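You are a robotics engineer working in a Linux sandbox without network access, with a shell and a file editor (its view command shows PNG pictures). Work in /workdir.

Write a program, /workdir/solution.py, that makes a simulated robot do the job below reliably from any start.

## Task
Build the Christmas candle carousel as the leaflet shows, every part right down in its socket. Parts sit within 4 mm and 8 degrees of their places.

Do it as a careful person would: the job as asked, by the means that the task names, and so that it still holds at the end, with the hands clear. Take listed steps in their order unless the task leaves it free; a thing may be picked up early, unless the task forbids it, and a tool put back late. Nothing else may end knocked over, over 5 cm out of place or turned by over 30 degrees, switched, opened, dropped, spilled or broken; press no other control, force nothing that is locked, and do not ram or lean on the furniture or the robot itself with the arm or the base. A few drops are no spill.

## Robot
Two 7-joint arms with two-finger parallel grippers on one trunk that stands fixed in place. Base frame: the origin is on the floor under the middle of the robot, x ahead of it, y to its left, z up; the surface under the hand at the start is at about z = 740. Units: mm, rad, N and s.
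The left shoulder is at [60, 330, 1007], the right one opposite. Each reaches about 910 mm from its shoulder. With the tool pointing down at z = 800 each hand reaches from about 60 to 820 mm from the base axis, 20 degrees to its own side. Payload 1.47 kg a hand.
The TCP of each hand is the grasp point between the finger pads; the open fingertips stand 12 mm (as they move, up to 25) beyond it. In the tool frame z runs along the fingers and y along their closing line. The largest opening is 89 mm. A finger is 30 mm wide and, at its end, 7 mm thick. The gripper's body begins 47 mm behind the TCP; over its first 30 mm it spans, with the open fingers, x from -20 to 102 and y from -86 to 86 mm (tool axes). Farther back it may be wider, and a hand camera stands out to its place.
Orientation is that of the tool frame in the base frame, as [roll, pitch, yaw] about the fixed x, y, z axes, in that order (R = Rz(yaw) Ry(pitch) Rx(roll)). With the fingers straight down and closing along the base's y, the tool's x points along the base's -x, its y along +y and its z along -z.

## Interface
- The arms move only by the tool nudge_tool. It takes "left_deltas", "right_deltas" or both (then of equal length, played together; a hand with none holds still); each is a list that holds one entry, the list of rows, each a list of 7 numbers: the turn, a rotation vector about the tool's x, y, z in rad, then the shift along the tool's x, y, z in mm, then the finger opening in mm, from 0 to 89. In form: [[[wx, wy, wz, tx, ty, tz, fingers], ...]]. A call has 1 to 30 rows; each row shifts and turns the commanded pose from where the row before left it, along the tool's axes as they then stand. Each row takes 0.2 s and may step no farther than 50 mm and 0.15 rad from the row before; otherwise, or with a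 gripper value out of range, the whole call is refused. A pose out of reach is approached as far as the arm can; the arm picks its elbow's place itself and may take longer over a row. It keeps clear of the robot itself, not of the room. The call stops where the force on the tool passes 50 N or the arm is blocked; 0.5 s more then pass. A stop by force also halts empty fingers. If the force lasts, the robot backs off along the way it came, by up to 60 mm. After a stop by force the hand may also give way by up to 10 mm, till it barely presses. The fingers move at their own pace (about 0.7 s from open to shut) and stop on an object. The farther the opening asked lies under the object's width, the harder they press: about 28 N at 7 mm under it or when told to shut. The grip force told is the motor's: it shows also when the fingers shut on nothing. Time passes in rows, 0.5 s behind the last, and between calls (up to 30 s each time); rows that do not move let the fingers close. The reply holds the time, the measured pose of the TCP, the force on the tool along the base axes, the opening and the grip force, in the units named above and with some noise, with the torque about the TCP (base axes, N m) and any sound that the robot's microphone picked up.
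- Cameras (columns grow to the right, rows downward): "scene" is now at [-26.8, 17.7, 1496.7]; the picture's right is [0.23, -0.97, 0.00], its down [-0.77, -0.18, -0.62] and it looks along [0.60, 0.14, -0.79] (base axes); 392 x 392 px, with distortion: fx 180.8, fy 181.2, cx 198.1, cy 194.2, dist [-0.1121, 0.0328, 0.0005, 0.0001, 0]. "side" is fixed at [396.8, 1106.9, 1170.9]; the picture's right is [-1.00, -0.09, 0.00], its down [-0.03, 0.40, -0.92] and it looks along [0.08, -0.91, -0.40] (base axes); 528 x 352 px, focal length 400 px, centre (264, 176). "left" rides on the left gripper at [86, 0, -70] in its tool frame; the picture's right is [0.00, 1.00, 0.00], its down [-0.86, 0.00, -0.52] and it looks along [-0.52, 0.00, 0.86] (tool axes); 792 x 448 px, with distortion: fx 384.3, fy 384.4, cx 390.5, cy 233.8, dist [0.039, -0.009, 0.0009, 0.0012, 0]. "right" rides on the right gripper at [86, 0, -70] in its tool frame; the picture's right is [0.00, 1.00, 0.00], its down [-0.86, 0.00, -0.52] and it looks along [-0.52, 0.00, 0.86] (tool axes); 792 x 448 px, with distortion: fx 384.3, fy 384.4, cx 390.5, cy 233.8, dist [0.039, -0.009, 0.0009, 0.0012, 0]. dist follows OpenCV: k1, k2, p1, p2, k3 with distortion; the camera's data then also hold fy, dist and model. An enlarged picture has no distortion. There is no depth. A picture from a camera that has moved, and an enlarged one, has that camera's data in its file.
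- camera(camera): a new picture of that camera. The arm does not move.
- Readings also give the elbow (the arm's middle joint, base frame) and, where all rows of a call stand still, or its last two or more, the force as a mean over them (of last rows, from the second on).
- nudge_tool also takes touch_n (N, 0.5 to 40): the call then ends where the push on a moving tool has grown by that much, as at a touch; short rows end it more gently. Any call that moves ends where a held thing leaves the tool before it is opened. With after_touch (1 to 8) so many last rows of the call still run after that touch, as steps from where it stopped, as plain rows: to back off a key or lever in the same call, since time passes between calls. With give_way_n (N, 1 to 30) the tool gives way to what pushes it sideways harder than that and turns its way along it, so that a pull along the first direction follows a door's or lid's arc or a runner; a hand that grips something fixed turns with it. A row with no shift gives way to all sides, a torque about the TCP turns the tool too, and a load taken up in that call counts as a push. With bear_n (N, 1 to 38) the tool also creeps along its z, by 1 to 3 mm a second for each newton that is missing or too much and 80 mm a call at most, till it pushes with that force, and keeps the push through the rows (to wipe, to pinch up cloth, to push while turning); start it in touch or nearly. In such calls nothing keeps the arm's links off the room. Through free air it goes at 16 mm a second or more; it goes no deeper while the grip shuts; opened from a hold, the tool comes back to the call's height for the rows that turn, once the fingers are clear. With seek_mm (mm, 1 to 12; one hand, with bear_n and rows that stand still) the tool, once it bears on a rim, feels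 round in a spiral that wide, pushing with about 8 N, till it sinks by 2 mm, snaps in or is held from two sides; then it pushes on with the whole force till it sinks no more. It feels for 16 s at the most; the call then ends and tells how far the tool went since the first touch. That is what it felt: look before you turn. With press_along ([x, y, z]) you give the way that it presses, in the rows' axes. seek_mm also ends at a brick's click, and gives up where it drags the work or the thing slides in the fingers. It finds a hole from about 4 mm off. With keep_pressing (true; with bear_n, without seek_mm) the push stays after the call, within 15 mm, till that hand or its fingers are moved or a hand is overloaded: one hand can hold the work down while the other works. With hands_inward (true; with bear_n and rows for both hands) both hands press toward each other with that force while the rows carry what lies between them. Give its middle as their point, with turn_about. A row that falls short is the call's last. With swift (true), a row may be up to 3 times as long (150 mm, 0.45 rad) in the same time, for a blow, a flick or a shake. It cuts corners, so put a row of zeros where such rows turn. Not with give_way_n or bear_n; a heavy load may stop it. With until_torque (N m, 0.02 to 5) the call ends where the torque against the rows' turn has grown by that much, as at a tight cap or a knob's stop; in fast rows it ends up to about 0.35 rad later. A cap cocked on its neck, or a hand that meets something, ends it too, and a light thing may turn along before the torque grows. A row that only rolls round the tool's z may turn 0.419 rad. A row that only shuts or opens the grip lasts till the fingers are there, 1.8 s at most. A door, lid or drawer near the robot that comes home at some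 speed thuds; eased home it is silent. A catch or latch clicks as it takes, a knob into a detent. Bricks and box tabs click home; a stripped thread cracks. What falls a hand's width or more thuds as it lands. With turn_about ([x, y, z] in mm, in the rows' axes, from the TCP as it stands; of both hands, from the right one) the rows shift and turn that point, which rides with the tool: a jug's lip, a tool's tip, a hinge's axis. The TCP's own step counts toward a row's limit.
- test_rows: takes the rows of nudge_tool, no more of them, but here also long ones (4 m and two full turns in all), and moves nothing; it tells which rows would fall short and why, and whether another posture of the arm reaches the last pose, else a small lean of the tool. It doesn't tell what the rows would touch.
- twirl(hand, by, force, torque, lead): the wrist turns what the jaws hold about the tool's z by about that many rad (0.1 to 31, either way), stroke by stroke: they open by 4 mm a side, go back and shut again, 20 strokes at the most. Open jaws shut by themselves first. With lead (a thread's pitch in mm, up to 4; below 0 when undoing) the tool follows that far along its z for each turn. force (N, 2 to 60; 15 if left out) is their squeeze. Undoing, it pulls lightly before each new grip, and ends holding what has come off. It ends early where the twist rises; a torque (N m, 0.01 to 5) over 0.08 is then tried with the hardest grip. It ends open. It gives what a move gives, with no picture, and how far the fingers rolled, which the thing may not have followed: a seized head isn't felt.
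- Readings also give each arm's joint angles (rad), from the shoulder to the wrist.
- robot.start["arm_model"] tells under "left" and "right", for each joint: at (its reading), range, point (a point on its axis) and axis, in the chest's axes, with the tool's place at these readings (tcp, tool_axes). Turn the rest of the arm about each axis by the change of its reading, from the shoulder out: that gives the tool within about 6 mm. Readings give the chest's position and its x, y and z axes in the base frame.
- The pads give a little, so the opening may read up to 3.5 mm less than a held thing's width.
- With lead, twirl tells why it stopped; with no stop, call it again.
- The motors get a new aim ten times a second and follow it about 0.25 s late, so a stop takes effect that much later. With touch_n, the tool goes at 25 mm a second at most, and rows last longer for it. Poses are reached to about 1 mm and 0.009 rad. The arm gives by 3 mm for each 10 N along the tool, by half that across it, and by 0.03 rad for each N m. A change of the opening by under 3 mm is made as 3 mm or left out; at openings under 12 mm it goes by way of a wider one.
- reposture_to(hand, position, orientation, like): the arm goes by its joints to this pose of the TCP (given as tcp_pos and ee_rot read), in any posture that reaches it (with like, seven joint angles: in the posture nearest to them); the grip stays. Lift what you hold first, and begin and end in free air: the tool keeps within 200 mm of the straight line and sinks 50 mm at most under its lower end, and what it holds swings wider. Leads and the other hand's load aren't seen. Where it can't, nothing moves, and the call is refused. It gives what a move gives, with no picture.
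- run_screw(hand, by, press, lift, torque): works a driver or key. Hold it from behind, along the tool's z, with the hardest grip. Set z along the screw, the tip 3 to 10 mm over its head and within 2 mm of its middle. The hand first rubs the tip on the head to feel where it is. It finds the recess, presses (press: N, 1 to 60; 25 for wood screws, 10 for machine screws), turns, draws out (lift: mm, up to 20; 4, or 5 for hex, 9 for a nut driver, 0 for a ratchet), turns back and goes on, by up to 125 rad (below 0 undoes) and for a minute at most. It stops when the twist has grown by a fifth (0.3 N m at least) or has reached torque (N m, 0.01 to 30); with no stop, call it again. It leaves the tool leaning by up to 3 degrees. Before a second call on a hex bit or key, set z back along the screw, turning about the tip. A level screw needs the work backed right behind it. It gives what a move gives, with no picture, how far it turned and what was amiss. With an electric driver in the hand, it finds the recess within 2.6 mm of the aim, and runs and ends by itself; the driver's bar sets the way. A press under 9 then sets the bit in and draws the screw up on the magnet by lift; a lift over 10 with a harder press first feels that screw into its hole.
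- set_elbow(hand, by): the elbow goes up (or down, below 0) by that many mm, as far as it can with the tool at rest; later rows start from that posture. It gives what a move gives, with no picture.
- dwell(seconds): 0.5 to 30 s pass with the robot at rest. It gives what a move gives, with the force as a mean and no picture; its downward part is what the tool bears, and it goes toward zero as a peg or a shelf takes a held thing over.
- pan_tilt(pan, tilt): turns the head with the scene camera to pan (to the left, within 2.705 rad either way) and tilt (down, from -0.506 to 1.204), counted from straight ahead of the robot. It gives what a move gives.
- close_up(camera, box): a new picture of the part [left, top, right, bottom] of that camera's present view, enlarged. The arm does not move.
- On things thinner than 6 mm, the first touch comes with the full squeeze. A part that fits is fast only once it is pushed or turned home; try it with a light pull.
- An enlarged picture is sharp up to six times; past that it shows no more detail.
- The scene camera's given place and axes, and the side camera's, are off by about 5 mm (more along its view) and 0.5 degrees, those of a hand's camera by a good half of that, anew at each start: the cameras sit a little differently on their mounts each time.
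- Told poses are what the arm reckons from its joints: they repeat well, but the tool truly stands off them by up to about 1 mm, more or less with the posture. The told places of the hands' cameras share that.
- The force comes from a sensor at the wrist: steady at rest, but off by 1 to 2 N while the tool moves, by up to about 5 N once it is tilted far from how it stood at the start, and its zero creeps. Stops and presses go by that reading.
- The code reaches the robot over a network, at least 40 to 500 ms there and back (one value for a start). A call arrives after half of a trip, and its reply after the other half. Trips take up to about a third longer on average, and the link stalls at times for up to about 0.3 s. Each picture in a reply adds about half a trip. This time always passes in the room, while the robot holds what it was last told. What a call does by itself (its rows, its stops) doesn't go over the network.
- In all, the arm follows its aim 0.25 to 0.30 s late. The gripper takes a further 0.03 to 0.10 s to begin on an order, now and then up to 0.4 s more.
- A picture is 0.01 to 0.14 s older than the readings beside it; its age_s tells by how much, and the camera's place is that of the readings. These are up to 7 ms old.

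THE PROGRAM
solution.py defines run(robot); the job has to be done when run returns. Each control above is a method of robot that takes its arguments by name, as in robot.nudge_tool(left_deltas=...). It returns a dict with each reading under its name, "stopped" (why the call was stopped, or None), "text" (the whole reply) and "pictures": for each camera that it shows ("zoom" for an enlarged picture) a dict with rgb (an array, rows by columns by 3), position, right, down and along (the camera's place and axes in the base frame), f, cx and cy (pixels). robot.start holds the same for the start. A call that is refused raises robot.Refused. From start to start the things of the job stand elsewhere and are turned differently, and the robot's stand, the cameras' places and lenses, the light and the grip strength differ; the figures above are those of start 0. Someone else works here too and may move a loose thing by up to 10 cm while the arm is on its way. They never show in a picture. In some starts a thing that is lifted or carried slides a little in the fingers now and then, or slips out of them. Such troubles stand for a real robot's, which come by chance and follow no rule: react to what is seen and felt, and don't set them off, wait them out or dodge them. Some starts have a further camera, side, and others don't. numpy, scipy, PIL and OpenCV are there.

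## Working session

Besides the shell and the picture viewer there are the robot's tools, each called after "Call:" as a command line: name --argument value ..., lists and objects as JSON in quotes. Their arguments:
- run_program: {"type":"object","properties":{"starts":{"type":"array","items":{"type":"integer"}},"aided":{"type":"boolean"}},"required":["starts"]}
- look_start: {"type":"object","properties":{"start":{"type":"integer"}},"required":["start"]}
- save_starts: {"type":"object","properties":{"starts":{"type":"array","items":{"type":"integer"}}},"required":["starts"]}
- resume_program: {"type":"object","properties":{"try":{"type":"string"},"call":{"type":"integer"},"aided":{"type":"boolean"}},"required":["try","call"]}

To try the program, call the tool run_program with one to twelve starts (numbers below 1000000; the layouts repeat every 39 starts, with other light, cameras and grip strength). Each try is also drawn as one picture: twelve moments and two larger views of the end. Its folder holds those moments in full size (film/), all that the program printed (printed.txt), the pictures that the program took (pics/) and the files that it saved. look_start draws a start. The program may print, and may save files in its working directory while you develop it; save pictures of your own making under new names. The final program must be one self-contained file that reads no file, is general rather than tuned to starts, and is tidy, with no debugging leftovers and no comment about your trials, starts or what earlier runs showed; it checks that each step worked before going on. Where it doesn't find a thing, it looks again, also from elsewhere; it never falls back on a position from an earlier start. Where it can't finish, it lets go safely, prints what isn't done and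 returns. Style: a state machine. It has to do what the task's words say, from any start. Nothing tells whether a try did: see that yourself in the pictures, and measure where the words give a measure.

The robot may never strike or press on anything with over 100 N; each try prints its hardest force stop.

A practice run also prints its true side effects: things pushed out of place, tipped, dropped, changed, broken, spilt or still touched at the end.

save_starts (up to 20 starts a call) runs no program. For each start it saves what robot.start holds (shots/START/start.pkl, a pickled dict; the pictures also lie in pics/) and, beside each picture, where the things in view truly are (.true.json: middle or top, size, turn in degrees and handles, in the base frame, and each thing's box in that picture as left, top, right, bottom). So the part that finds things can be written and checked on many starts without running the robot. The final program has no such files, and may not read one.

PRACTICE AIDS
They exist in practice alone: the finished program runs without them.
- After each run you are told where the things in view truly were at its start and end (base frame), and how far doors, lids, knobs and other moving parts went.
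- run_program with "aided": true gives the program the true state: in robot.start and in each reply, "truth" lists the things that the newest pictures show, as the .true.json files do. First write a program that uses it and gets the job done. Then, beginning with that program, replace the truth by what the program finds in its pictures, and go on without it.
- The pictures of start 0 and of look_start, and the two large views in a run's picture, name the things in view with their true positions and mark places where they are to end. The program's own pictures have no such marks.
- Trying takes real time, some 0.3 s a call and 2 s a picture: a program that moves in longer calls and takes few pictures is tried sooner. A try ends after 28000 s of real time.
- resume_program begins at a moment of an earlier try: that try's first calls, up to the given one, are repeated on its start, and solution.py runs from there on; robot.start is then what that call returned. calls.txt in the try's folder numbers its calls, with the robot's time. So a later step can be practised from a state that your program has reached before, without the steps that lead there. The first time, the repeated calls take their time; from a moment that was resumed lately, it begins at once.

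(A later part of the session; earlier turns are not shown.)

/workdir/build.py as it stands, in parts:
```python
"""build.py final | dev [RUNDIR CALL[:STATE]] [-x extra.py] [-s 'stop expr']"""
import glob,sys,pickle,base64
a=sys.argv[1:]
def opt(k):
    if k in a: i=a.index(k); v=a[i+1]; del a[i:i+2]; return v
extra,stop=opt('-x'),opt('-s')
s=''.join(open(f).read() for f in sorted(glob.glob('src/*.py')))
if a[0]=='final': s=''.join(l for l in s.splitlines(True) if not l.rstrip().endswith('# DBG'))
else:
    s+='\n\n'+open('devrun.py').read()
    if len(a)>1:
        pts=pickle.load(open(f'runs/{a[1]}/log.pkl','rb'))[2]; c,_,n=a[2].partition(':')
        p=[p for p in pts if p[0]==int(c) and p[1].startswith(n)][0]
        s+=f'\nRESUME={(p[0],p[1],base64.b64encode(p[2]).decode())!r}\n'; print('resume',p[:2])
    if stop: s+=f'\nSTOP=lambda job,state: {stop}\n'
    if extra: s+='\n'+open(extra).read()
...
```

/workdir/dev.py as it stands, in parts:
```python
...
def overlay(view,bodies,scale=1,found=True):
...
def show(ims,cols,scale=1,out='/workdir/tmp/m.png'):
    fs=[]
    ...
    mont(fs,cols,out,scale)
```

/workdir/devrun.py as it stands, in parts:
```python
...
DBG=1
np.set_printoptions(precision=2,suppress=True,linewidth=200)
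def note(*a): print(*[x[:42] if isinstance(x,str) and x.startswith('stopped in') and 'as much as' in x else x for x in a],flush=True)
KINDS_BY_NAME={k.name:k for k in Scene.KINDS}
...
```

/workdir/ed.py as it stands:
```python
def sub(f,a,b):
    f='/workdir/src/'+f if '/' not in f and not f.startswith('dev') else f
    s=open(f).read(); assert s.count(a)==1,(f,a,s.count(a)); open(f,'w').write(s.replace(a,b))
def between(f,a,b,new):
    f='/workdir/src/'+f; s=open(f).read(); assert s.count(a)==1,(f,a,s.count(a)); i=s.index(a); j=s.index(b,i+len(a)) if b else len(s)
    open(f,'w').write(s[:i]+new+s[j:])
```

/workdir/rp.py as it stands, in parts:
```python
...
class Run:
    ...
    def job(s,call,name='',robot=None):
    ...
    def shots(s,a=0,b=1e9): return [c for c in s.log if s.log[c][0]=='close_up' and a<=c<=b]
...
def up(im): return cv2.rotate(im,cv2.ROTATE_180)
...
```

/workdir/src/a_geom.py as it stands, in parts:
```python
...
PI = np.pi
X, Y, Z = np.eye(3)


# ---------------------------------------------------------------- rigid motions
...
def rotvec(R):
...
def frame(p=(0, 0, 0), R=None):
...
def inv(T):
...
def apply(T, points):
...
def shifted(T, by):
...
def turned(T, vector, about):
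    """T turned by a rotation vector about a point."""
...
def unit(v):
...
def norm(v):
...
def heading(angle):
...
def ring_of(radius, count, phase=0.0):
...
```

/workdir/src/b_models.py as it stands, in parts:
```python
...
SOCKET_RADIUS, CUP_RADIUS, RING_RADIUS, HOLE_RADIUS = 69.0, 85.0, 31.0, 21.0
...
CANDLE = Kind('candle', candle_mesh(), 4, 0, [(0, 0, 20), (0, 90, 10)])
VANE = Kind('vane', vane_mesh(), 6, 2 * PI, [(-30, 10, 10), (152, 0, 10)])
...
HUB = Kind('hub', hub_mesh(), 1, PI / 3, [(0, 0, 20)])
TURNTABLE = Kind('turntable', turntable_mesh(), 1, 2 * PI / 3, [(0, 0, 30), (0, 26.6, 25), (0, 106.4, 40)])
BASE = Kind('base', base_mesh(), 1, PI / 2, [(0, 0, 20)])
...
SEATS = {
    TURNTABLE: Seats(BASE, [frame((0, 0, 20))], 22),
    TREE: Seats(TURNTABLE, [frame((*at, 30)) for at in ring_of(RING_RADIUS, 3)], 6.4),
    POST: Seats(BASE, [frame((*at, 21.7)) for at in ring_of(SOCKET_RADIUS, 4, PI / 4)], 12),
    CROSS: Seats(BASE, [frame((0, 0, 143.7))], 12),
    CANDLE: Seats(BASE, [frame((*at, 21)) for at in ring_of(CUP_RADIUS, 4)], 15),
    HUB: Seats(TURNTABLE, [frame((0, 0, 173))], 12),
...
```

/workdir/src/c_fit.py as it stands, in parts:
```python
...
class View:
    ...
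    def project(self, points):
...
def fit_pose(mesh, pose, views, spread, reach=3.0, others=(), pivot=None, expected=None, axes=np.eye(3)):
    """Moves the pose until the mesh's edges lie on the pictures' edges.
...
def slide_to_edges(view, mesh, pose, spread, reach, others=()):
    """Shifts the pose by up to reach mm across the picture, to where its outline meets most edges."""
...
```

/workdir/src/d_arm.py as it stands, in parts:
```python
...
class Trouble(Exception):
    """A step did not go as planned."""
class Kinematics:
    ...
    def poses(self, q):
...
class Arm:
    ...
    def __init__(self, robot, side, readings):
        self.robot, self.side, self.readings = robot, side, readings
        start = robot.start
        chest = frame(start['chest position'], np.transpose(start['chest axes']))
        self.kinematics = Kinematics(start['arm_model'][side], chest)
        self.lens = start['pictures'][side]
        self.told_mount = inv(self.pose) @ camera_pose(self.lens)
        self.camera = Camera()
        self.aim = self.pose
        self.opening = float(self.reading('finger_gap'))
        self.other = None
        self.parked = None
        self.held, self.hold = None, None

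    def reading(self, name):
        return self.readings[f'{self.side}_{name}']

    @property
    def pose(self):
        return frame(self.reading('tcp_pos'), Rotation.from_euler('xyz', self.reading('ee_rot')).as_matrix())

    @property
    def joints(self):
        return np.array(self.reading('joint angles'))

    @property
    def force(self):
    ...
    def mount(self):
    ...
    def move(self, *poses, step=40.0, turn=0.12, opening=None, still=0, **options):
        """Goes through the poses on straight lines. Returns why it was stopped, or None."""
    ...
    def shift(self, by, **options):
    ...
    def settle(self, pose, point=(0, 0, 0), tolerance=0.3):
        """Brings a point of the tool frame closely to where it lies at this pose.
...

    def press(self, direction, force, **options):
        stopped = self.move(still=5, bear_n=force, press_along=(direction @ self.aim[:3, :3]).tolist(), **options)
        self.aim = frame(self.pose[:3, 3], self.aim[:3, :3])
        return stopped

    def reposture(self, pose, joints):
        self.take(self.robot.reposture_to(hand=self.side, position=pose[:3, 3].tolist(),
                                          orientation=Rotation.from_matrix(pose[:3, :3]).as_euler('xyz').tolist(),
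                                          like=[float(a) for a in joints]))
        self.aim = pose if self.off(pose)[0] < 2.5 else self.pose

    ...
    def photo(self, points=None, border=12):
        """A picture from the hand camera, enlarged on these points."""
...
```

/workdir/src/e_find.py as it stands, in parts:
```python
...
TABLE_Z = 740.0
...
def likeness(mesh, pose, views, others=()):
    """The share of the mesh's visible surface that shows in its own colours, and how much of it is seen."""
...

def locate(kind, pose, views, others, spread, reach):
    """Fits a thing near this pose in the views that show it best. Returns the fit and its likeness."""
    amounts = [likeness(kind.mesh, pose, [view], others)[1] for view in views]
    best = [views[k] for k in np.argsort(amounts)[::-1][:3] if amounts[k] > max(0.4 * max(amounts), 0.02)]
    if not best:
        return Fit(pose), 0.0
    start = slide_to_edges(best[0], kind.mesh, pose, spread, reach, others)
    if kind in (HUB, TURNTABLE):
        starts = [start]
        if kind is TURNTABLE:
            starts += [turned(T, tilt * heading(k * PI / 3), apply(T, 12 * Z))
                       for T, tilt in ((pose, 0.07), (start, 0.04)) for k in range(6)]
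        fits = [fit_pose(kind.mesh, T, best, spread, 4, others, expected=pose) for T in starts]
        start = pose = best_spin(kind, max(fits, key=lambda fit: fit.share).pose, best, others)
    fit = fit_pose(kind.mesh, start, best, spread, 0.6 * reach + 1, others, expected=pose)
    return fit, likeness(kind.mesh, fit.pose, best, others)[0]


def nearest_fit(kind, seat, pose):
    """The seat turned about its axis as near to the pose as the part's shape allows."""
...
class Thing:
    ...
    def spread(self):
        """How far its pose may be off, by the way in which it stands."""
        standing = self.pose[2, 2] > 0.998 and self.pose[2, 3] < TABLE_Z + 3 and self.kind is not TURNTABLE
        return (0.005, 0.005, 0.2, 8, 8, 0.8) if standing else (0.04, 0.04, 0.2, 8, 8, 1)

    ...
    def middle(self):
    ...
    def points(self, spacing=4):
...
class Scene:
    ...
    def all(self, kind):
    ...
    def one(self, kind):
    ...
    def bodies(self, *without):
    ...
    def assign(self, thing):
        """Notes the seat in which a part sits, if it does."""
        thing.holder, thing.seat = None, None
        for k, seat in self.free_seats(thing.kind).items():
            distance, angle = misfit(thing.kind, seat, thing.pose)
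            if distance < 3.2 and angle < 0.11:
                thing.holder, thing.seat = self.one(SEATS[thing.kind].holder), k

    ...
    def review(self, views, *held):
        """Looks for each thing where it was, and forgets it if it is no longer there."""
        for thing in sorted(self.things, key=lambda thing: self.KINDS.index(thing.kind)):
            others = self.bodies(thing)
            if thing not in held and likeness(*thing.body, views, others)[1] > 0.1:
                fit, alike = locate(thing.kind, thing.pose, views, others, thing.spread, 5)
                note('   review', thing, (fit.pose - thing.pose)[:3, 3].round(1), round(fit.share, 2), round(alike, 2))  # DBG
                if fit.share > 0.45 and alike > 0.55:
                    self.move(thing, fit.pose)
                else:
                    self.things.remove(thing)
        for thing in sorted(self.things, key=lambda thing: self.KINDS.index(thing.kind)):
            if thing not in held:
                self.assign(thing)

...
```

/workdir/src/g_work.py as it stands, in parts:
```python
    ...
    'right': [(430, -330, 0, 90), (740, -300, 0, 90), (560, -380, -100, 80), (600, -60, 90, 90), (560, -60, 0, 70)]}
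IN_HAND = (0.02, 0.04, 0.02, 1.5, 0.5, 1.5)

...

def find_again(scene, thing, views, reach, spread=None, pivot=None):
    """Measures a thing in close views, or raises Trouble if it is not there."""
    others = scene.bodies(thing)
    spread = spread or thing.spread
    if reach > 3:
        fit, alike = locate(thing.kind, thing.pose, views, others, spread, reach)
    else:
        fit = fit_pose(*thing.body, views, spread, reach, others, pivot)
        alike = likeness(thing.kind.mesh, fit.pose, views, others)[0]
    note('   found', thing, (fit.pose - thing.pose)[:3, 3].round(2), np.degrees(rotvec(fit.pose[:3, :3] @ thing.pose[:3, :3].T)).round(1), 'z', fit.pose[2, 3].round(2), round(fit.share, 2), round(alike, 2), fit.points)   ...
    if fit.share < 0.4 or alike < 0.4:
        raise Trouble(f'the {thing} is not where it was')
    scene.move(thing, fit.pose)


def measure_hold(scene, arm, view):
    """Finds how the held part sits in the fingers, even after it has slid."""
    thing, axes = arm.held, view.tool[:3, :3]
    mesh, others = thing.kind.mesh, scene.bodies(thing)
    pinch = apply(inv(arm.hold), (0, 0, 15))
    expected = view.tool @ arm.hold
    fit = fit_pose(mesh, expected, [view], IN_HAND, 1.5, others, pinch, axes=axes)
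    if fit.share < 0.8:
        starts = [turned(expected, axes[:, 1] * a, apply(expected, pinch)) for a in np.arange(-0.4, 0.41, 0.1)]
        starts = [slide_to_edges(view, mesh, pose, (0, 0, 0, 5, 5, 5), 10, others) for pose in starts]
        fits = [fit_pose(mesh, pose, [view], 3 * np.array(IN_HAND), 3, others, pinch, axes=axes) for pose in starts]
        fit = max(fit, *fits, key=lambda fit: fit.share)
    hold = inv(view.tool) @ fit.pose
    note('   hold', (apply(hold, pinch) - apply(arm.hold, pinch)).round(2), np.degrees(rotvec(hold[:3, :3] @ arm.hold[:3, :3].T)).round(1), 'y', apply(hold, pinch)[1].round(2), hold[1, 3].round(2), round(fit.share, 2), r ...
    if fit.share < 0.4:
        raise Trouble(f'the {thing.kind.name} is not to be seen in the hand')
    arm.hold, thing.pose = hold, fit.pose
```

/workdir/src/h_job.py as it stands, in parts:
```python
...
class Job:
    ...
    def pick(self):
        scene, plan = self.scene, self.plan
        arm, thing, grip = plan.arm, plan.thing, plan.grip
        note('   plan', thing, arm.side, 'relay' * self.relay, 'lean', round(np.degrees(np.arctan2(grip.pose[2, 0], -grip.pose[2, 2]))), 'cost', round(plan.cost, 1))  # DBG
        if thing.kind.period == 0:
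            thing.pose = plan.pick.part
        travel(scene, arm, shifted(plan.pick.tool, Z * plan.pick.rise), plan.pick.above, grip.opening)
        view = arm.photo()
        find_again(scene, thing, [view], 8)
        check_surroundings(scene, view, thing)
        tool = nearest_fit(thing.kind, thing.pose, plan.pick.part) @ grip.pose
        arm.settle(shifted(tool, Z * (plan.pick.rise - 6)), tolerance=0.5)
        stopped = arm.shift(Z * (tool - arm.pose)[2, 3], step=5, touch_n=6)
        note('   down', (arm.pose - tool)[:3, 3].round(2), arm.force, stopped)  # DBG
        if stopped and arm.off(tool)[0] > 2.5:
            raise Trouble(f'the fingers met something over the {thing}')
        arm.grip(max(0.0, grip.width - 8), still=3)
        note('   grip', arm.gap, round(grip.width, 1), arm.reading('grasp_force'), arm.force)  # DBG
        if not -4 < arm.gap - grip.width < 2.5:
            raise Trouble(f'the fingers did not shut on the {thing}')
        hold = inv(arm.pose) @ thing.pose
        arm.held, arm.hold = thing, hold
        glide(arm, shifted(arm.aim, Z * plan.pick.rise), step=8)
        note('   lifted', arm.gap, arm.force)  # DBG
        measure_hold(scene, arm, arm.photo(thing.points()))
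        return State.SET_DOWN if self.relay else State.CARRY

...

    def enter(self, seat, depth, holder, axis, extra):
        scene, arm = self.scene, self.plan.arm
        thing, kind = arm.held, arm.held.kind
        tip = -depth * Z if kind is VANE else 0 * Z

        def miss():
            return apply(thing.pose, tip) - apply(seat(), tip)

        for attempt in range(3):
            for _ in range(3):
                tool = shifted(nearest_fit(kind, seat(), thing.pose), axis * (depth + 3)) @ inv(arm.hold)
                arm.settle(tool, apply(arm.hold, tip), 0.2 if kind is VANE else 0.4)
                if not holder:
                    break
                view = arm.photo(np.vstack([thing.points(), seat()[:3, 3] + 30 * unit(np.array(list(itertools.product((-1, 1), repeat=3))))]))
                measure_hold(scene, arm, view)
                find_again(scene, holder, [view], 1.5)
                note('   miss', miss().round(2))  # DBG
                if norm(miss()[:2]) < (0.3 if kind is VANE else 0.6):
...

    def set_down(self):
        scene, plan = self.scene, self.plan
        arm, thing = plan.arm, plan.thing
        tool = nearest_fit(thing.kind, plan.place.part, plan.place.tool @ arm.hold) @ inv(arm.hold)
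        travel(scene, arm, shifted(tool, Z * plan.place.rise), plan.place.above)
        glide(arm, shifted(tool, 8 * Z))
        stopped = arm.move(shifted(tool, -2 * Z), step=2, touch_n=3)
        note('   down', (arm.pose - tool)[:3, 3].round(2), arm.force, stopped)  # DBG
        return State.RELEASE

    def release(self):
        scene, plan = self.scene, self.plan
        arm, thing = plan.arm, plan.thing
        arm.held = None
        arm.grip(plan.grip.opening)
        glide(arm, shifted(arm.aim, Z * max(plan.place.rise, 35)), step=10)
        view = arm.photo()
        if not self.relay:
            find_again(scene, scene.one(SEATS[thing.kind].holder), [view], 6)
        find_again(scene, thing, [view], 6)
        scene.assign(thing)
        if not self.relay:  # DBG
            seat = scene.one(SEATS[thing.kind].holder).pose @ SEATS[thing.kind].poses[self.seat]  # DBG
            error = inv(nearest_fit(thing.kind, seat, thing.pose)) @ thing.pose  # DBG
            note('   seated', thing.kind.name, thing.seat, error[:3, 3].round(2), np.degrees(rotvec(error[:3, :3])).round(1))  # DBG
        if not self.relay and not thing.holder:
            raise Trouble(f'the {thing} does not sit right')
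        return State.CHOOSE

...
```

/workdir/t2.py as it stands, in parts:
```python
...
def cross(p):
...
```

```bash
cd /workdir && cat > e1.py <<'E'
from ed import *
between('g_work.py','def measure_hold(',None,'''def measure_hold(scene, arm, view):
    """Finds how the held part sits in the fingers, even after it has slid down or swung between them."""
    thing, across = arm.held, view.tool[:3, 1]
    mesh, others = thing.kind.mesh, scene.bodies(thing)
    level = unit(np.cross(across, Z))
    axes = np.transpose([level, across, np.cross(level, across)])
    pinch = apply(inv(arm.hold), (0, 0, 15))
    expected = view.tool @ arm.grasp
    fit = fit_pose(mesh, view.tool @ arm.hold, [view], IN_HAND, 1.5, others, pinch, expected, axes)
    if fit.share < 0.85:
        starts = [turned(expected, across * a, apply(expected, pinch)) for a in np.arange(-0.4, 0.41, 0.1)]
        starts = [slide_to_edges(view, mesh, pose, (0, 0, 0, 1, 1, 5), 12, others) for pose in starts]
        slid = max((fit_pose(mesh, pose, [view], SLID, 3, others, pinch, axes=axes) for pose in starts),
                   key=lambda fit: fit.share)
        note('   slid?', round(fit.share, 2), round(slid.share, 2), (apply(slid.pose, pinch) - apply(fit.pose, pinch)).round(1))  # DBG
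        if slid.share > fit.share + 0.08:
            fit, arm.grasp = slid, inv(view.tool) @ slid.pose
    hold = inv(view.tool) @ fit.pose
    note('   hold', (apply(hold, pinch) - apply(arm.grasp, pinch)).round(2), np.degrees(rotvec(hold[:3, :3] @ arm.grasp[:3, :3].T)).round(1), 'tip', (hold - arm.hold)[:3, 3].round(2), round(fit.share, 2), round(likeness(mesh, fit.pose, [view], others)[0], 2), fit.points)  # DBG
    if fit.share < 0.4:
        raise Trouble(f'the {thing.kind.name} is not to be seen in the hand')
    arm.hold, thing.pose = hold, fit.pose
''')
sub('g_work.py','IN_HAND = (0.02, 0.04, 0.02, 1.5, 0.5, 1.5)','IN_HAND = (0.02, 0.03, 0.02, 1.0, 0.5, 1.5)\nSLID = (0.03, 0.1, 0.03, 1.5, 0.5, 5.0)')
sub('d_arm.py','self.held, self.hold = None, None','self.held, self.grasp, self.hold = None, None, None')
sub('h_job.py','''        hold = inv(arm.pose) @ thing.pose
        arm.held, arm.hold = thing, hold
''','''        arm.held = thing
        arm.grasp = arm.hold = inv(arm.pose) @ thing.pose
''')
sub('b_models.py','frame((*at, 21)) for at in ring_of(CUP_RADIUS, 4)], 15)','frame((*at, 20)) for at in ring_of(CUP_RADIUS, 4)], 16)')
sub('e_find.py','''    fit = fit_pose(kind.mesh, start, best, spread, 0.6 * reach + 1, others, expected=pose)
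''','''    fits = [fit_pose(kind.mesh, T, best, spread, width, others, expected=pose)
            for T, width in ((pose, 2.5), (start, 0.6 * reach + 1))]
    fit = max(fits, key=lambda fit: fit.share)
''')
between('h_job.py','    def enter(self','    def set_down(','''    def line_up(self, seat, depth, holder, axis, aside):
        """Brings the part's tip over the mouth of its seat, by sight where the holder is given."""
        scene, arm = self.scene, self.plan.arm
        thing, kind = arm.held, arm.held.kind
        tip, tolerance = (-depth * Z, 0.2) if kind is VANE else (0 * Z, 0.4)
        for _ in range(3):
            tool = shifted(nearest_fit(kind, seat(), thing.pose), axis * (depth + 3) + aside) @ inv(arm.hold)
            arm.settle(tool, apply(arm.hold, tip), tolerance)
            if not holder:
                return
            view = arm.photo(np.vstack([thing.points(), seat()[:3, 3] + 18 * CUBE]))
            measure_hold(scene, arm, view)
            find_again(scene, holder, [view], 1.5)
            miss = apply(thing.pose, tip) - apply(seat(), tip) - aside
            note('   miss', miss.round(2))  # DBG
            if norm(miss[:2]) < 1.5 * tolerance:
                return

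    def enter(self, seat, depth, holder, axis, extra):
        """Lowers the part into a seat; where it lands on the rim, that tells how far it is from the camera."""
        arm = self.plan.arm
        thing, kind = arm.held, arm.held.kind
        tip = -depth * Z if kind is VANE else 0 * Z

        def height():
            return (thing.pose - seat())[2, 3]

        for attempt in range(9):
            aside = (attempt > 1) * (0.6 if kind is VANE else 1.2) * heading(2.4 * attempt) * np.sqrt(attempt / 2)
            self.line_up(seat, depth, holder, axis, aside)
            stopped = arm.shift(-axis * (height() + extra), step=1.5, touch_n=4)
            note('   in', attempt, (thing.pose - seat())[:3, 3].round(2), arm.force, stopped)  # DBG
            if height() > 1.5:
                stopped = arm.shift(-axis * (height() + 1.5 * extra), step=1.2, touch_n=9)
                note('   press', (thing.pose - seat())[:3, 3].round(2), arm.force, stopped)  # DBG
            if height() < 3:
                return
            arm.photo()  # DBG
            if holder and abs(height() - depth) < 4:
                sight = apply(arm.hold, tip) - arm.mount[:3, 3]
                arm.grasp = arm.hold = shifted(arm.hold, sight * (depth - 0.5 - height()) / (arm.pose[2, :3] @ sight))
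                thing.pose = arm.pose @ arm.hold
            arm.shift(axis * max(depth + 3 - height(), 3), step=5)
        raise Trouble(f'the {kind.name} does not find its seat')

''')
sub('a_geom.py','X, Y, Z = np.eye(3)\n','X, Y, Z = np.eye(3)\nCUBE = np.array(list(itertools.product((-1.0, 1.0), repeat=3)))\n')
sub('devrun.py','''def note(*a): print(*[x[:42] if isinstance(x,str) and x.startswith('stopped in') and 'as much as' in x else x for x in a],flush=True)''',
'''NOTES=open('notes.txt','w'); _print=print
def note(*a): _print(*[x[:17] if isinstance(x,str) and x.startswith('stopped in') and 'as much as' in x else x for x in a],flush=True,file=NOTES)
def print(*a): note('!!',*a); _print(f'[{REC.calls}]',*[str(x)[:1500 if 'Traceback' in str(x) else 130] for x in a],flush=True)''')
E
python e1.py && python build.py dev 017_start31 248:CHOOSE
```

```text
resume (248, 'CHOOSE')
1923 lines
```

Call:
resume_program --try "017_start31" --call 248

```text
start 31: the program ran to its end; ended at 645 s after 84 calls; force stops 0; side effects: none; picture: runs/018_start31/film.png
truly, at the start (base frame, mm): carousel base middle [468.0, -47.0, 761.0], turned -17.0 degrees; carousel post middle [558.0, 300.0, 814.0], turned -94.0 degrees; small red candle middle [510.0, 304.0, 783.0], turned -94.0 degrees; carousel post middle [554.0, 254.0, 814.0], turned -94.0 degrees; small red candle middle [506.0, 258.0, 783.0], turned -94.0 degrees; carousel post middle [551.0, 209.0, 814.0], turned -94.0 degrees; small red candle middle [503.0, 212.0, 783.0], turned -94.0 degrees; carousel post middle [547.0, 163.0, 814.0], turned -94.0 degrees; small red candle middle [499.0, 166.0, 783.0], turned -94.0 degrees; carousel turntable middle [286.0, 146.0, 832.0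], turned -89.0 degrees; little fir tree middle [322.0, -428.0, 769.0], turned 66.0 degrees; little fir tree middle [255.0, -9.0, 769.0], turned -39.0 degrees; little fir tree middle [281.0, -319.0, 769.0], turned 63.0 degrees; carousel cross middle [318.0, 324.0, 746.0], turned -179.0 degrees; carousel hub middle [296.0, -520.0, 750.0], turned 33.0 degrees; carousel vane middle [427.0, -319.0, 762.0], turned 95.0 degrees
truly, at the end (base frame, mm): carousel base middle [468.0, -47.0, 761.0], turned -17.0 degrees; carousel post middle [407.0, -80.0, 829.0], turned -124.0 degrees; small red candle middle [550.0, -71.0, 798.0], turned 175.0 degrees; carousel post middle [435.0, 14.0, 829.0], turned -60.0 degrees; small red candle middle [506.0, 258.0, 783.0], turned -94.0 degrees; carousel post middle [500.0, -108.0, 829.0], turned -108.0 degrees; small red candle middle [387.0, -23.0, 799.0], turned 145.0 degrees; carousel post middle [528.0, -15.0, 829.0], turned 40.0 degrees; small red candle middle [493.0, 34.0, 798.0], turned 58.0 degrees; carousel turntable middle [468.0, -47.0, 852.0], turned -116.0 degrees; little fir tree middle [442.0, -64.0, 820.0], turned -33.0 degrees; little fir tree middle [496.0, -61.0, 819.0], turned -132.0 degrees; little fir tree middle [466.0, -15.0, 820.0], turned 153.0 degrees; carousel cross middle [468.0, -47.0, 890.0], turned 163.0 degrees; carousel hub middle [296.0, -520.0, 750.0], turned 33.0 degrees; carousel vane middle [427.0, -319.0, 762.0], turned 95.0 degrees
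[332] RELEASE: the candle at [385, -24, 799] does not sit right
```

```bash
cd /workdir && cat runs/018_start31/notes.txt | cut -c1-200
```

```text
[248] CHOOSE t=497 real=0
[248] PICK t=497 real=4
   plan candle at [499, 166, 782] left  lean -10 cost 1.2
   travel left 22 [-0.59  0.04  0.63 -0.   -0.18  0.03  0.14] [1.44 0.01]
   found candle at [499, 166, 782] [-0.47  3.   -0.41] [0.8 0.2 1. ] z 743.46 0.93 0.99 125
   settle 1 [-0.22 -0.22 -0.46] 0.0036
   down [0.02 0.72 0.36] [-0.1  0.5 -0.1] None
   grip 14.0 13.9 19.4 [ 0.   0.4 -0.1]
   lifted 14.0 [-0.2  0.3 -0.3]
   hold [ 0.99 -0.29 -0.88] [-0.4  1.   0.2] tip [ 1.96  0.12 -1.07] 0.94 0.99 337
[255] CARRY t=513 real=17
   travel left 25 [-0.4   0.02  0.43  0.01 -0.16 -0.03  0.11] [0.81 0.01]
[256] INSERT t=520 real=24
   hold [-0.03  0.26 -0.07] [ 0.3  1.4 -0. ] tip [-0.62 -0.12  0.69] 0.91 0.98 188
   found base at [468, -47, 761] [ 0.8  -0.77 -0.08] [-0. -0. -0.] z 739.59 0.89 0.9 540
   settle 1 [ 0.07  0.19 -0.69] 0.0104
   slid? 0.75 0.86 [-0.8 -2.9 -1.2]
   hold [0. 0. 0.] [0. 0. 0.] tip [-4.21  0.4   1.9 ] 0.86 0.97 263
   found base at [468, -48, 761] [-0.13 -0.09 -0.18] [-0.  -0.1  0. ] z 739.4 0.93 0.92 522
   miss [-0.78 -4.52 18.77]
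   settle 3 [ 0.09  0.02 -0.09] 0.0045
   slid? 0.81 0.82 [0.  0.1 0. ]
   hold [ 0.25  0.05 -0.24] [0.2 0.7 0. ] tip [ 0.95 -0.13 -0.33] 0.81 0.97 271
   found base at [468, -48, 760] [-0.    0.09  0.16] [ 0.  0. -0.] z 739.56 0.92 0.93 513
   miss [ 0.04  0.88 19.11]
   settle 2 [-0.19 -0.02  0.62] 0.0037
   slid? 0.74 0.8 [0.1 0.1 0. ]
   hold [ 0.06 -0.22 -0.36] [ 0.1  0.3 -0.1] tip [-0.59 -0.23 -0.07] 0.74 0.97 250
   found base at [468, -48, 761] [-0.12  0.06 -0.14] [ 0. -0. -0.] z 739.42 0.91 0.92 522
   miss [-0.08 -0.51 18.66]
   in 0 [ 0.45 -0.65 14.25] [0.4 0.3 0.5] stopped in row 7 
   press [ 0.34 -0.74 14.25] [0.5 0.2 0.5] stopped in row 6 
   settle 5 [-0.25 -0.03  0.1 ] 0.0098
   slid? 0.81 0.86 [0.4 2.  0.7]
   hold [ 0.   -0.12  1.23] [ 0.1  0.1 -0.1] tip [ 0.06 -0.26  1.22] 0.81 0.98 252
   found base at [468, -48, 760] [0.06 0.06 0.03] [ 0. -0. -0.] z 739.45 0.92 0.92 520
   miss [-0.11 -0.09 17.63]
   in 1 [-0.31  0.01 14.23] [0.5 0.2 0.6] stopped in row 5 
   press [-0.11 -0.19 14.13] [0.3 0.4 1.1] stopped in row 6 
   settle 4 [-0.32 -0.36 -0.2 ] 0.009
   slid? 0.83 0.84 [0.  0.1 0. ]
   hold [1.11 0.11 0.1 ] [ 0.2  1.8 -0. ] tip [ 2.81 -0.1  -0.23] 0.83 0.98 251
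   found base at [468, -48, 760] [ 0.05 -0.16 -0.14] [ 0.  0. -0.] z 739.31 0.94 0.93 518
   miss [ 0.98  3.25 19.08]
   settle 1 [0.05 0.14 0.32] 0.0057
   slid? 0.78 0.81 [-0.7 -3.  -1.1]
   hold [1.4  0.47 0.2 ] [0.1 1.9 0.1] tip [0.41 0.45 0.04] 0.78 0.98 266
   found base at [468, -48, 760] [0.23 0.08 0.21] [-0.  0.  0.] z 739.52 0.92 0.92 523
   miss [ 0.3  0.  18.4]
   in 2 [ 1.01 -0.99 14.3 ] [0.4 0.2 0.3] stopped in row 5 
   press [ 1.01 -0.99 14.2 ] [0.4 0.2 0.4] stopped in row 6 
   settle 1 [ 0.38  0.06 -0.7 ] 0.0078
   slid? 0.74 0.82 [-0.3 -0.3 -0.2]
   hold [-0.38 -0.39  0.81] [-0.4 -0.2 -0.1] tip [-0.54 -0.01  0.85] 0.74 0.98 248
   found base at [468, -48, 761] [-0.35 -0.07 -0.02] [ 0. -0. -0.] z 739.5 0.92 0.91 526
   miss [-0.25 -0.64 18.97]
   settle 3 [ 0.25 -0.06  0.13] 0.0078
   slid? 0.79 0.82 [-0.7 -3.  -1.3]
   hold [ 0.08 -0.39  0.64] [ 0.1 -0.4 -0. ] tip [ 0.29 -0.45 -0.13] 0.79 0.98 246
   found base at [468, -48, 760] [ 0.29  0.24 -0.02] [-0.  0.  0.] z 739.48 0.92 0.92 520
   miss [-0.85  0.24 18.96]
   settle 1 [ 0.15 -0.14  0.34] 0.0025
   hold [-0.32 -0.49  0.71] [-0.  -0.4 -0.2] tip [-0.41 -0.07  0.07] 0.86 0.98 241
   found base at [468, -47, 760] [-0.09 -0.06  0.12] [-0. -0. -0.] z 739.6 0.9 0.93 524
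   miss [-0.28 -0.17 18.56]
   in 3 [ 0.22  0.59 14.06] [0.7 0.3 0.3] stopped in row 6 
   press [ 0.22  0.29 -0.04] [0.8 0.5 0.6] stopped in row 17
[301] RELEASE t=582 real=127
   found base at [468, -47, 761] [ 0.45 -0.47 -0.1 ] [0.  0.1 0. ] z 739.51 0.89 0.93 508
   found candle at [493, 34, 798] [-0.49 -0.03 -0.07] [ 0.3  0.9 -2.6] z 759.46 0.82 0.99 134
   seated candle 0 [0.47 0.91 0.01] [ 1.  -0.2  0. ]
[304] CHOOSE t=585 real=132
[304] PICK t=585 real=136
   plan candle at [503, 212, 783] right  lean -20 cost 1.4
   travel left 19 [ 0.2  -0.01 -0.13  0.   -0.08 -0.    0.1 ] [0.22 0.01]
   travel right 22 [-0.27  0.05  0.39  0.   -0.37 -0.02  0.19] [1.28 0.01]
   found candle at [503, 212, 783] [ 0.57  2.47 -0.43] [0.4 0.1 3.9] z 743.58 0.93 1.0 135
   settle 4 [ 0.05 -0.14  0.04] 0.0041
   down [ 0.15 -0.26 -0.54] [ 0.4 -0.4  0.3] None
   grip 14.0 13.9 17.2 [ 0.2 -0.4  0.6]
   lifted 14.0 [ 0.5 -0.4  0. ]
   slid? 0.68 0.86 [ 1.1 -1.8  1.6]
   hold [0. 0. 0.] [0. 0. 0.] tip [ 1.19 -0.59 -2.07] 0.86 0.99 349
[316] CARRY t=613 real=157
   travel right 41 [-1.08  0.04  1.09 -0.01 -0.07  0.03  0.05] [0.9  0.01]
[318] INSERT t=625 real=170
   hold [-1.06 -0.39  0.21] [-0.  -0.5 -0.1] tip [-1.5  -0.42  0.4 ] 0.86 0.99 200
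   found base at [469, -48, 761] [ 0.57 -1.22  0.62] [ 0.1  0.  -0.2] z 740.12 0.93 0.94 557
   around post at [530, -17, 829] 0.56 0.04
   around candle at [551, -74, 799] 0.62 0.04
   around tree at [444, -68, 820] 0.63 0.04
   settle 4 [-0.3  -0.02 -0.35] 0.0037
   slid? 0.81 0.88 [-0.9 -0.   0.4]
   hold [-0.34 -0.67  0.29] [ 0.4 -0.1 -0.2] tip [ 1.04 -0.6  -0.07] 0.81 0.99 252
   found base at [469, -49, 761] [-0.17  0.31 -0.18] [ 0.  -0.   0.1] z 739.94 0.94 0.95 544
   miss [-0.64 -0.44 19.28]
   settle 3 [ 0.26 -0.21 -0.08] 0.007
   slid? 0.78 0.87 [-0.5 -0.2  0.3]
   hold [0. 0. 0.] [0. 0. 0.] tip [-0.07  0.19 -0.32] 0.87 0.99 245
   found base at [469, -49, 761] [-0.12  0.14  0.25] [0. 0. 0.] z 740.19 0.95 0.96 541
   miss [-0.12  0.3  19.12]
   in 0 [-0.32 -0.    0.02] [ 0.4 -0.1  0.7] stopped in row 15
[329] RELEASE t=642 real=197
   found base at [469, -49, 761] [-0.03 -0.21 -0.1 ] [-0.  0.  0.] z 740.09 0.93 0.94 543
   found candle at [387, -25, 799] [-3.47  1.17  0.65] [-0.   2.9 -1.5] z 760.83 0.94 0.82 158
   seated candle None [ 4.01 -0.16  0.75] [ 0.1 -2.4  0. ]
!! RELEASE: the candle at [385, -24, 799] does not sit right
[332] RECOVER t=645 real=203
[332] GIVE_UP t=645 real=203
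```

```bash
cd /workdir && python lg.py 018_start31 256 332 | grep touch_n | cut -c1-200; cat > t22.py <<'E'
from rp import *
R=Run('017_start31','018_start31')
j=R.job(301,'RELEASE'); arm=j.arms[0]; ims=[]
sh=R.shots(256,301); print(sh)
for c in (255,sh[1],sh[-1]):
    v=R.view(c); T=v.tool@arm.hold
    im=overlay(v,[(CANDLE.mesh,T)],2); uv=v.project(apply(T,CANDLE.mesh.V))*2
    a=np.maximum(uv.min(0)-50,0).astype(int); im=im[:,a[0]:a[0]+300]; ims.append(up(im))
j=R.job(332,'RECOVER'); v=R.view(332); t=[t for t in j.scene.all(CANDLE) if abs(t.middle[0]-385)<5][0]
im=overlay(v,[t.body,j.scene.one(BASE).body],4); uv=v.project(apply(t.pose,CANDLE.mesh.V))*4
a=np.maximum(uv.min(0)-80,0).astype(int); ims.append(up(im[a[1]:a[1]+896,a[0]:a[0]+300]))
print([i.shape for i in ims])
show(ims,4,1)
E
python t22.py
```

```text
267 nudge_tool {'left_deltas': (16, [0.0, 0.0, 0.0, 3.91, 0.08, 22.32], 5.885061100701238), 'touch_n': 4} | [493.8, 37.5, 845.6] [3.138, 0.173, 1.271] F [0.4, 0.3, 0.5] [-0.02, 0.08, -0.01] 14.0 19.8 
268 nudge_tool {'left_deltas': (17, [0.0, 0.0, 0.0, 3.5, 0.07, 19.95], 5.885061100701238), 'touch_n': 9} | [493.7, 37.4, 845.6] [3.138, 0.173, 1.269] F [0.5, 0.2, 0.5] [0.0, 0.07, -0.01] 14.0 19.1 sto
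277 nudge_tool {'left_deltas': (15, [0.0, 0.0, 0.0, 3.78, 0.05, 21.3], 5.885061100701238), 'touch_n': 4} | [493.1, 37.3, 845.6] [3.138, 0.173, 1.269] F [0.5, 0.2, 0.6] [-0.01, 0.05, -0.01] 14.0 19.8 s
278 nudge_tool {'left_deltas': (17, [0.0, 0.0, 0.0, 3.54, 0.05, 19.92], 5.885061100701238), 'touch_n': 9} | [493.3, 37.1, 845.5] [3.138, 0.173, 1.269] F [0.3, 0.4, 1.1] [0.04, 0.09, -0.02] 14.0 19.8 s
288 nudge_tool {'left_deltas': (15, [0.0, 0.0, 0.0, 4.33, 0.02, 21.98], 5.885061100701238), 'touch_n': 4} | [493.3, 33.4, 844.7] [3.136, 0.19, 1.269] F [0.4, 0.2, 0.3] [0.03, 0.11, -0.02] 14.0 19.2 st
289 nudge_tool {'left_deltas': (17, [0.0, 0.0, 0.0, 3.93, 0.02, 19.92], 5.885061100701238), 'touch_n': 9} | [493.3, 33.4, 844.6] [3.136, 0.19, 1.269] F [0.4, 0.2, 0.4] [0.02, 0.12, -0.02] 14.0 19.3 st
300 nudge_tool {'left_deltas': (16, [0.0, 0.0, 0.0, 4.24, 0.0, 22.16], 5.885061100701238), 'touch_n': 4} | [492.8, 34.7, 843.9] [3.136, 0.19, 1.269] F [0.7, 0.3, 0.3] [-0.03, 0.11, -0.03] 14.0 19.1 st
301 nudge_tool {'left_deltas': (17, [0.0, 0.0, 0.0, 3.77, 0.0, 19.7], 5.885061100701238), 'touch_n': 9} | [492.8, 34.4, 829.8] [3.136, 0.19, 1.269] F [0.8, 0.5, 0.6] [-0.03, 0.13, -0.03] 14.0 19.8 sto
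313 nudge_tool {'right_deltas': (8, [0.0, 0.0, 0.0, 13.8, -0.16, 36.44], 24.885061100701236), 'touch_n': 6} | [504.3, 209.9, 809.7] [3.14, 0.358, -1.39] F [0.4, -0.4, 0.3] [0.05, 0.03, 0.0] 24.4 0.1 N
329 nudge_tool {'right_deltas': (16, [0.0, 0.0, 0.0, 8.12, -0.11, 21.64], 5.885061100701236), 'touch_n': 4} | [384.6, -22.1, 825.0] [3.136, 0.358, 2.791] F [0.4, -0.1, 0.7] [0.05, 0.06, 0.0] 14.0 17.0
[257, 259, 263, 266, 269, 276, 279, 285, 287, 290, 293, 297, 299]
[(894, 300, 3), (894, 300, 3), (894, 300, 3), (896, 300, 3)]
```

View /workdir/tmp/m.png

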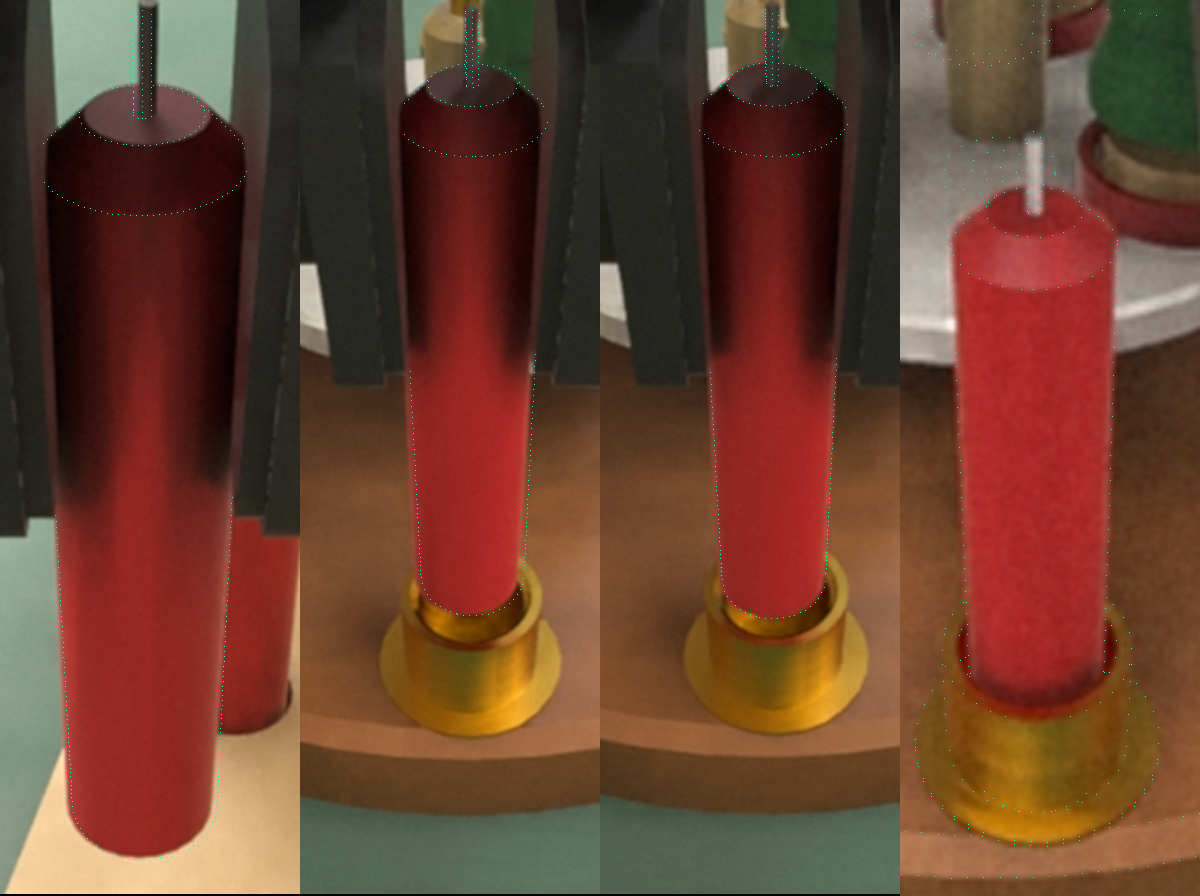

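```bash
cd /workdir && cat > solution.py <<'E'
import numpy as np
from scipy.spatial.transform import Rotation
def run(robot):
    s=robot.start; R=Rotation.from_euler('xyz',s['left_ee_rot']).as_matrix()
    print(s['left_tcp_pos'],s['left_ee_rot'],s['time_s'])
    r=robot.nudge_tool(left_deltas=[[[0,0,0,0,0,0,5.885]]*3],bear_n=10,seek_mm=4,press_along=(-R[2]).tolist())
    print([l for l in r['text'].split('\n') if not l.startswith(('right_','chest','head','left_j','left_el'))])
    r=robot.nudge_tool(left_deltas=[[[0,0,0,0,0,0,5.885]]*3])
    print(r['left_tcp_pos'],r['left_ee_rot'],r['left_force'])
    r=robot.nudge_tool(left_deltas=[[[0,0,0,0,0,0,25]]*3])
    print(r['left_tcp_pos'],r['left_ee_rot'],r['left_force'])
    r=robot.nudge_tool(left_deltas=[[[0,0,0,*(R[2]*10),25]]*3])
    print(r['left_tcp_pos'],r['left_ee_rot'],r['left_force'])
E
```

```text
(no output)
```

Call:
resume_program --try "018_start31" --call 267

```text
start 31: the program ran to its end; ended at 549 s after 4 calls; force stops 0; side effects: none; picture: runs/019_start31/film.png
truly, at the start (base frame, mm): carousel base middle [468.0, -47.0, 761.0], turned -17.0 degrees; carousel post middle [558.0, 300.0, 814.0], turned -94.0 degrees; small red candle middle [510.0, 304.0, 783.0], turned -94.0 degrees; carousel post middle [554.0, 254.0, 814.0], turned -94.0 degrees; small red candle middle [506.0, 258.0, 783.0], turned -94.0 degrees; carousel post middle [551.0, 209.0, 814.0], turned -94.0 degrees; small red candle middle [503.0, 212.0, 783.0], turned -94.0 degrees; carousel post middle [547.0, 163.0, 814.0], turned -94.0 degrees; small red candle middle [499.0, 166.0, 783.0], turned -94.0 degrees; carousel turntable middle [286.0, 146.0, 832.0], turned -89.0 degrees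; little fir tree middle [322.0, -428.0, 769.0], turned 66.0 degrees; little fir tree middle [255.0, -9.0, 769.0], turned -39.0 degrees; little fir tree middle [281.0, -319.0, 769.0], turned 63.0 degrees; carousel cross middle [318.0, 324.0, 746.0], turned -179.0 degrees; carousel hub middle [296.0, -520.0, 750.0], turned 33.0 degrees; carousel vane middle [427.0, -319.0, 762.0], turned 95.0 degrees
truly, at the end (base frame, mm): carousel base middle [467.0, -47.0, 761.0], turned -17.0 degrees; carousel post middle [407.0, -80.0, 829.0], turned -124.0 degrees; small red candle middle [549.0, -71.0, 798.0], turned 175.0 degrees; carousel post middle [435.0, 13.0, 829.0], turned -60.0 degrees; small red candle middle [506.0, 258.0, 783.0], turned -94.0 degrees; carousel post middle [500.0, -108.0, 829.0], turned -107.0 degrees; small red candle middle [503.0, 212.0, 783.0], turned -94.0 degrees; carousel post middle [528.0, -14.0, 829.0], turned 40.0 degrees; small red candle middle [492.0, 34.0, 798.0], turned 58.0 degrees; carousel turntable middle [467.0, -47.0, 852.0], turned -116.0 degrees; little fir tree middle [441.0, -64.0, 820.0], turned -33.0 degrees; little fir tree middle [496.0, -61.0, 819.0], turned -132.0 degrees; little fir tree middle [466.0, -15.0, 820.0], turned 153.0 degrees; carousel cross middle [467.0, -47.0, 890.0], turned 164.0 degrees; carousel hub middle [296.0, -520.0, 750.0], turned 33.0 degrees; carousel vane middle [427.0, -319.0, 762.0], turned 95.0 degrees
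[493.8, 37.8, 845.6] [3.138, 0.172, 1.271] 536.3
['time_s: 545.2', 'left_tcp_pos: [490.7, 32.9, 829.5]', 'left_ee_rot: [3.136, 0.161, 1.269]', 'left_force: [0.3, 0.2, 1.0]', 'left_mean force: [-0.15, 0.76, 7.24]', 'left_ft_torque: [0.02, 0.05, -0.01]', 'left_finger_gap: 14.0', 'left_grasp_force: 19.1', "left joints allow a turn about the tool's z of: [5.585, -1.396]", 'the left tool went since the first touch: [-3.1, -4.4, -16.3]', 'stopped in row 3 (left hand): it sank and bears again, or is held from two sides; the commanded pose is now the measured one']
[490.9, 32.7, 829.5] [3.136, 0.162, 1.269] [0.6, -0.2, 0.1]
[490.9, 32.7, 829.5] [3.136, 0.162, 1.269] [0.6, 0.0, 0.0]
[490.3, 32.9, 859.9] [3.135, 0.162, 1.269] [0.5, 0.1, 0.1]
```

```bash
cd /workdir
cat > e2.py <<'E'
from ed import *
sub('g_work.py','if fit.share < 0.85:','if fit.share < 0.75:')
sub('g_work.py','if slid.share > fit.share + 0.08:','if slid.share > fit.share + 0.15:')
between('g_work.py','def find_again(','    note(','''def find_again(scene, thing, views, reach):
    """Measures a thing in close views, or raises Trouble if it is not there."""
    others = scene.bodies(thing)
    if reach > 3:
        fit, alike = locate(thing.kind, thing.pose, views, others, thing.spread, reach, thing.pivot)
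    else:
        fit = fit_pose(*thing.body, views, thing.spread, reach, others, thing.pivot)
        alike = likeness(thing.kind.mesh, fit.pose, views, others)[0]
''')
sub('e_find.py','def locate(kind, pose, views, others, spread, reach):','def locate(kind, pose, views, others, spread, reach, pivot=None):')
sub('e_find.py','fit_pose(kind.mesh, T, best, spread, 4, others, expected=pose)','fit_pose(kind.mesh, T, best, spread, 4, others, pivot, pose)')
sub('e_find.py','fit_pose(kind.mesh, T, best, spread, width, others, expected=pose)','fit_pose(kind.mesh, T, best, spread, width, others, pivot, pose)')
between('e_find.py','''        standing = self.pose[2, 2] > 0.998''','''    @property
    def body''','''        if self.holder and self.kind not in (TURNTABLE, HUB):
            return 0.04, 0.04, 0.05, 0.6, 0.6, 3
        standing = self.pose[2, 2] > 0.998 and self.pose[2, 3] < TABLE_Z + 3 and self.kind is not TURNTABLE
        return (0.005, 0.005, 0.2, 8, 8, 0.8) if standing else (0.04, 0.04, 0.2, 8, 8, 1)

    @property
    def pivot(self):
        return 0 * Z if self.holder else self.kind.mesh.middle

''')
sub('e_find.py','locate(thing.kind, thing.pose, views, others, thing.spread, 5)','locate(thing.kind, thing.pose, views, others, thing.spread, 5, thing.pivot)')
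between('d_arm.py','    def press(self','    def reposture','''    def seek(self, direction, force, width):
        """Bears on a rim and feels round for the hole."""
        along = (direction @ self.aim[:3, :3]).tolist()
        return self.move(still=3, bear_n=force, seek_mm=width, press_along=along)

''')
between('h_job.py','    def enter(self','    def set_down(','''    def enter(self, seat, depth, holder, axis, extra):
        """Lowers the part into a seat, and feels for the hole if it lands on the rim."""
        arm = self.plan.arm
        thing, kind = arm.held, arm.held.kind

        def height():
            return (thing.pose - seat())[2, 3]

        for attempt in range(3):
            self.line_up(seat, depth, holder, axis)
            stopped = arm.shift(-axis * (height() + extra), step=1.5, touch_n=4)
            note('   in', attempt, (thing.pose - seat())[:3, 3].round(2), arm.force, stopped)  # DBG
            if height() > 1.5:
                stopped = arm.shift(-axis * (height() + 1.5 * extra), step=1.2, touch_n=9)
                note('   press', (thing.pose - seat())[:3, 3].round(2), arm.force, stopped)  # DBG
            if height() > 3:
                arm.photo()  # DBG
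                stopped = arm.seek(-axis, 10, 4)
                note('   seek', (thing.pose - seat())[:3, 3].round(2), arm.force, stopped)  # DBG
            if height() < 3:
                return
            arm.shift(axis * max(depth + 3 - height(), 3), step=5)
        raise Trouble(f'the {kind.name} does not find its seat')

''')
sub('h_job.py','holder, axis, aside):','holder, axis):')
sub('h_job.py','axis * (depth + 3) + aside)','axis * (depth + 3))')
sub('h_job.py','apply(seat(), tip) - aside','apply(seat(), tip)')
sub('h_job.py','''            find_again(scene, scene.one(SEATS[thing.kind].holder), [view], 6)
''','''            thing.holder = scene.one(SEATS[thing.kind].holder)
            thing.pose = nearest_fit(thing.kind, thing.holder.pose @ SEATS[thing.kind].poses[self.seat], thing.pose)
            find_again(scene, thing.holder, [view], 6)
''')
sub('e_find.py','''        thing.holder, thing.seat = None, None
        for k''','''        thing.holder, thing.seat = None, None
        for k''')
E
python e2.py && python build.py dev 018_start31 329:RELEASE
```

```text
resume (329, 'RELEASE')
1927 lines
```

Call:
resume_program --try "018_start31" --call 329

```text
start 31: the program ran to its end; ended at 740 s after 48 calls; force stops 0; side effects: none; picture: runs/020_start31/film.png
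truly, at the start (base frame, mm): carousel base middle [468.0, -47.0, 761.0], turned -17.0 degrees; carousel post middle [558.0, 300.0, 814.0], turned -94.0 degrees; small red candle middle [510.0, 304.0, 783.0], turned -94.0 degrees; carousel post middle [554.0, 254.0, 814.0], turned -94.0 degrees; small red candle middle [506.0, 258.0, 783.0], turned -94.0 degrees; carousel post middle [551.0, 209.0, 814.0], turned -94.0 degrees; small red candle middle [503.0, 212.0, 783.0], turned -94.0 degrees; carousel post middle [547.0, 163.0, 814.0], turned -94.0 degrees; small red candle middle [499.0, 166.0, 783.0], turned -94.0 degrees; carousel turntable middle [286.0, 146.0, 832.0], turned -89.0 degrees; little fir tree middle [322.0, -428.0, 769.0], turned 66.0 degrees; little fir tree middle [255.0, -9.0, 769.0], turned -39.0 degrees; little fir tree middle [281.0, -319.0, 769.0], turned 63.0 degrees; carousel cross middle [318.0, 324.0, 746.0], turned -179.0 degrees; carousel hub middle [296.0, -520.0, 750.0], turned 33.0 degrees; carousel vane middle [427.0, -319.0, 762.0], turned 95.0 degrees
truly, at the end (base frame, mm): carousel base middle [468.0, -47.0, 761.0], turned -17.0 degrees; carousel post middle [407.0, -80.0, 829.0], turned -124.0 degrees; small red candle middle [550.0, -71.0, 798.0], turned 175.0 degrees; carousel post middle [435.0, 14.0, 829.0], turned -60.0 degrees; small red candle middle [444.0, -129.0, 798.0], turned 165.0 degrees; carousel post middle [500.0, -108.0, 829.0], turned -108.0 degrees; small red candle middle [387.0, -23.0, 798.0], turned 145.0 degrees; carousel post middle [528.0, -15.0, 829.0], turned 40.0 degrees; small red candle middle [493.0, 34.0, 798.0], turned 58.0 degrees; carousel turntable middle [468.0, -47.0, 852.0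], turned -117.0 degrees; little fir tree middle [442.0, -64.0, 820.0], turned -33.0 degrees; little fir tree middle [496.0, -61.0, 819.0], turned -132.0 degrees; little fir tree middle [466.0, -15.0, 820.0], turned 153.0 degrees; carousel cross middle [468.0, -47.0, 890.0], turned 163.0 degrees; carousel hub middle [469.0, -47.0, 941.0], turned 108.0 degrees; carousel vane middle [427.0, -319.0, 762.0], turned 95.0 degrees
[377] RELEASE: the hub at [469, -47, 941] does not sit right
```

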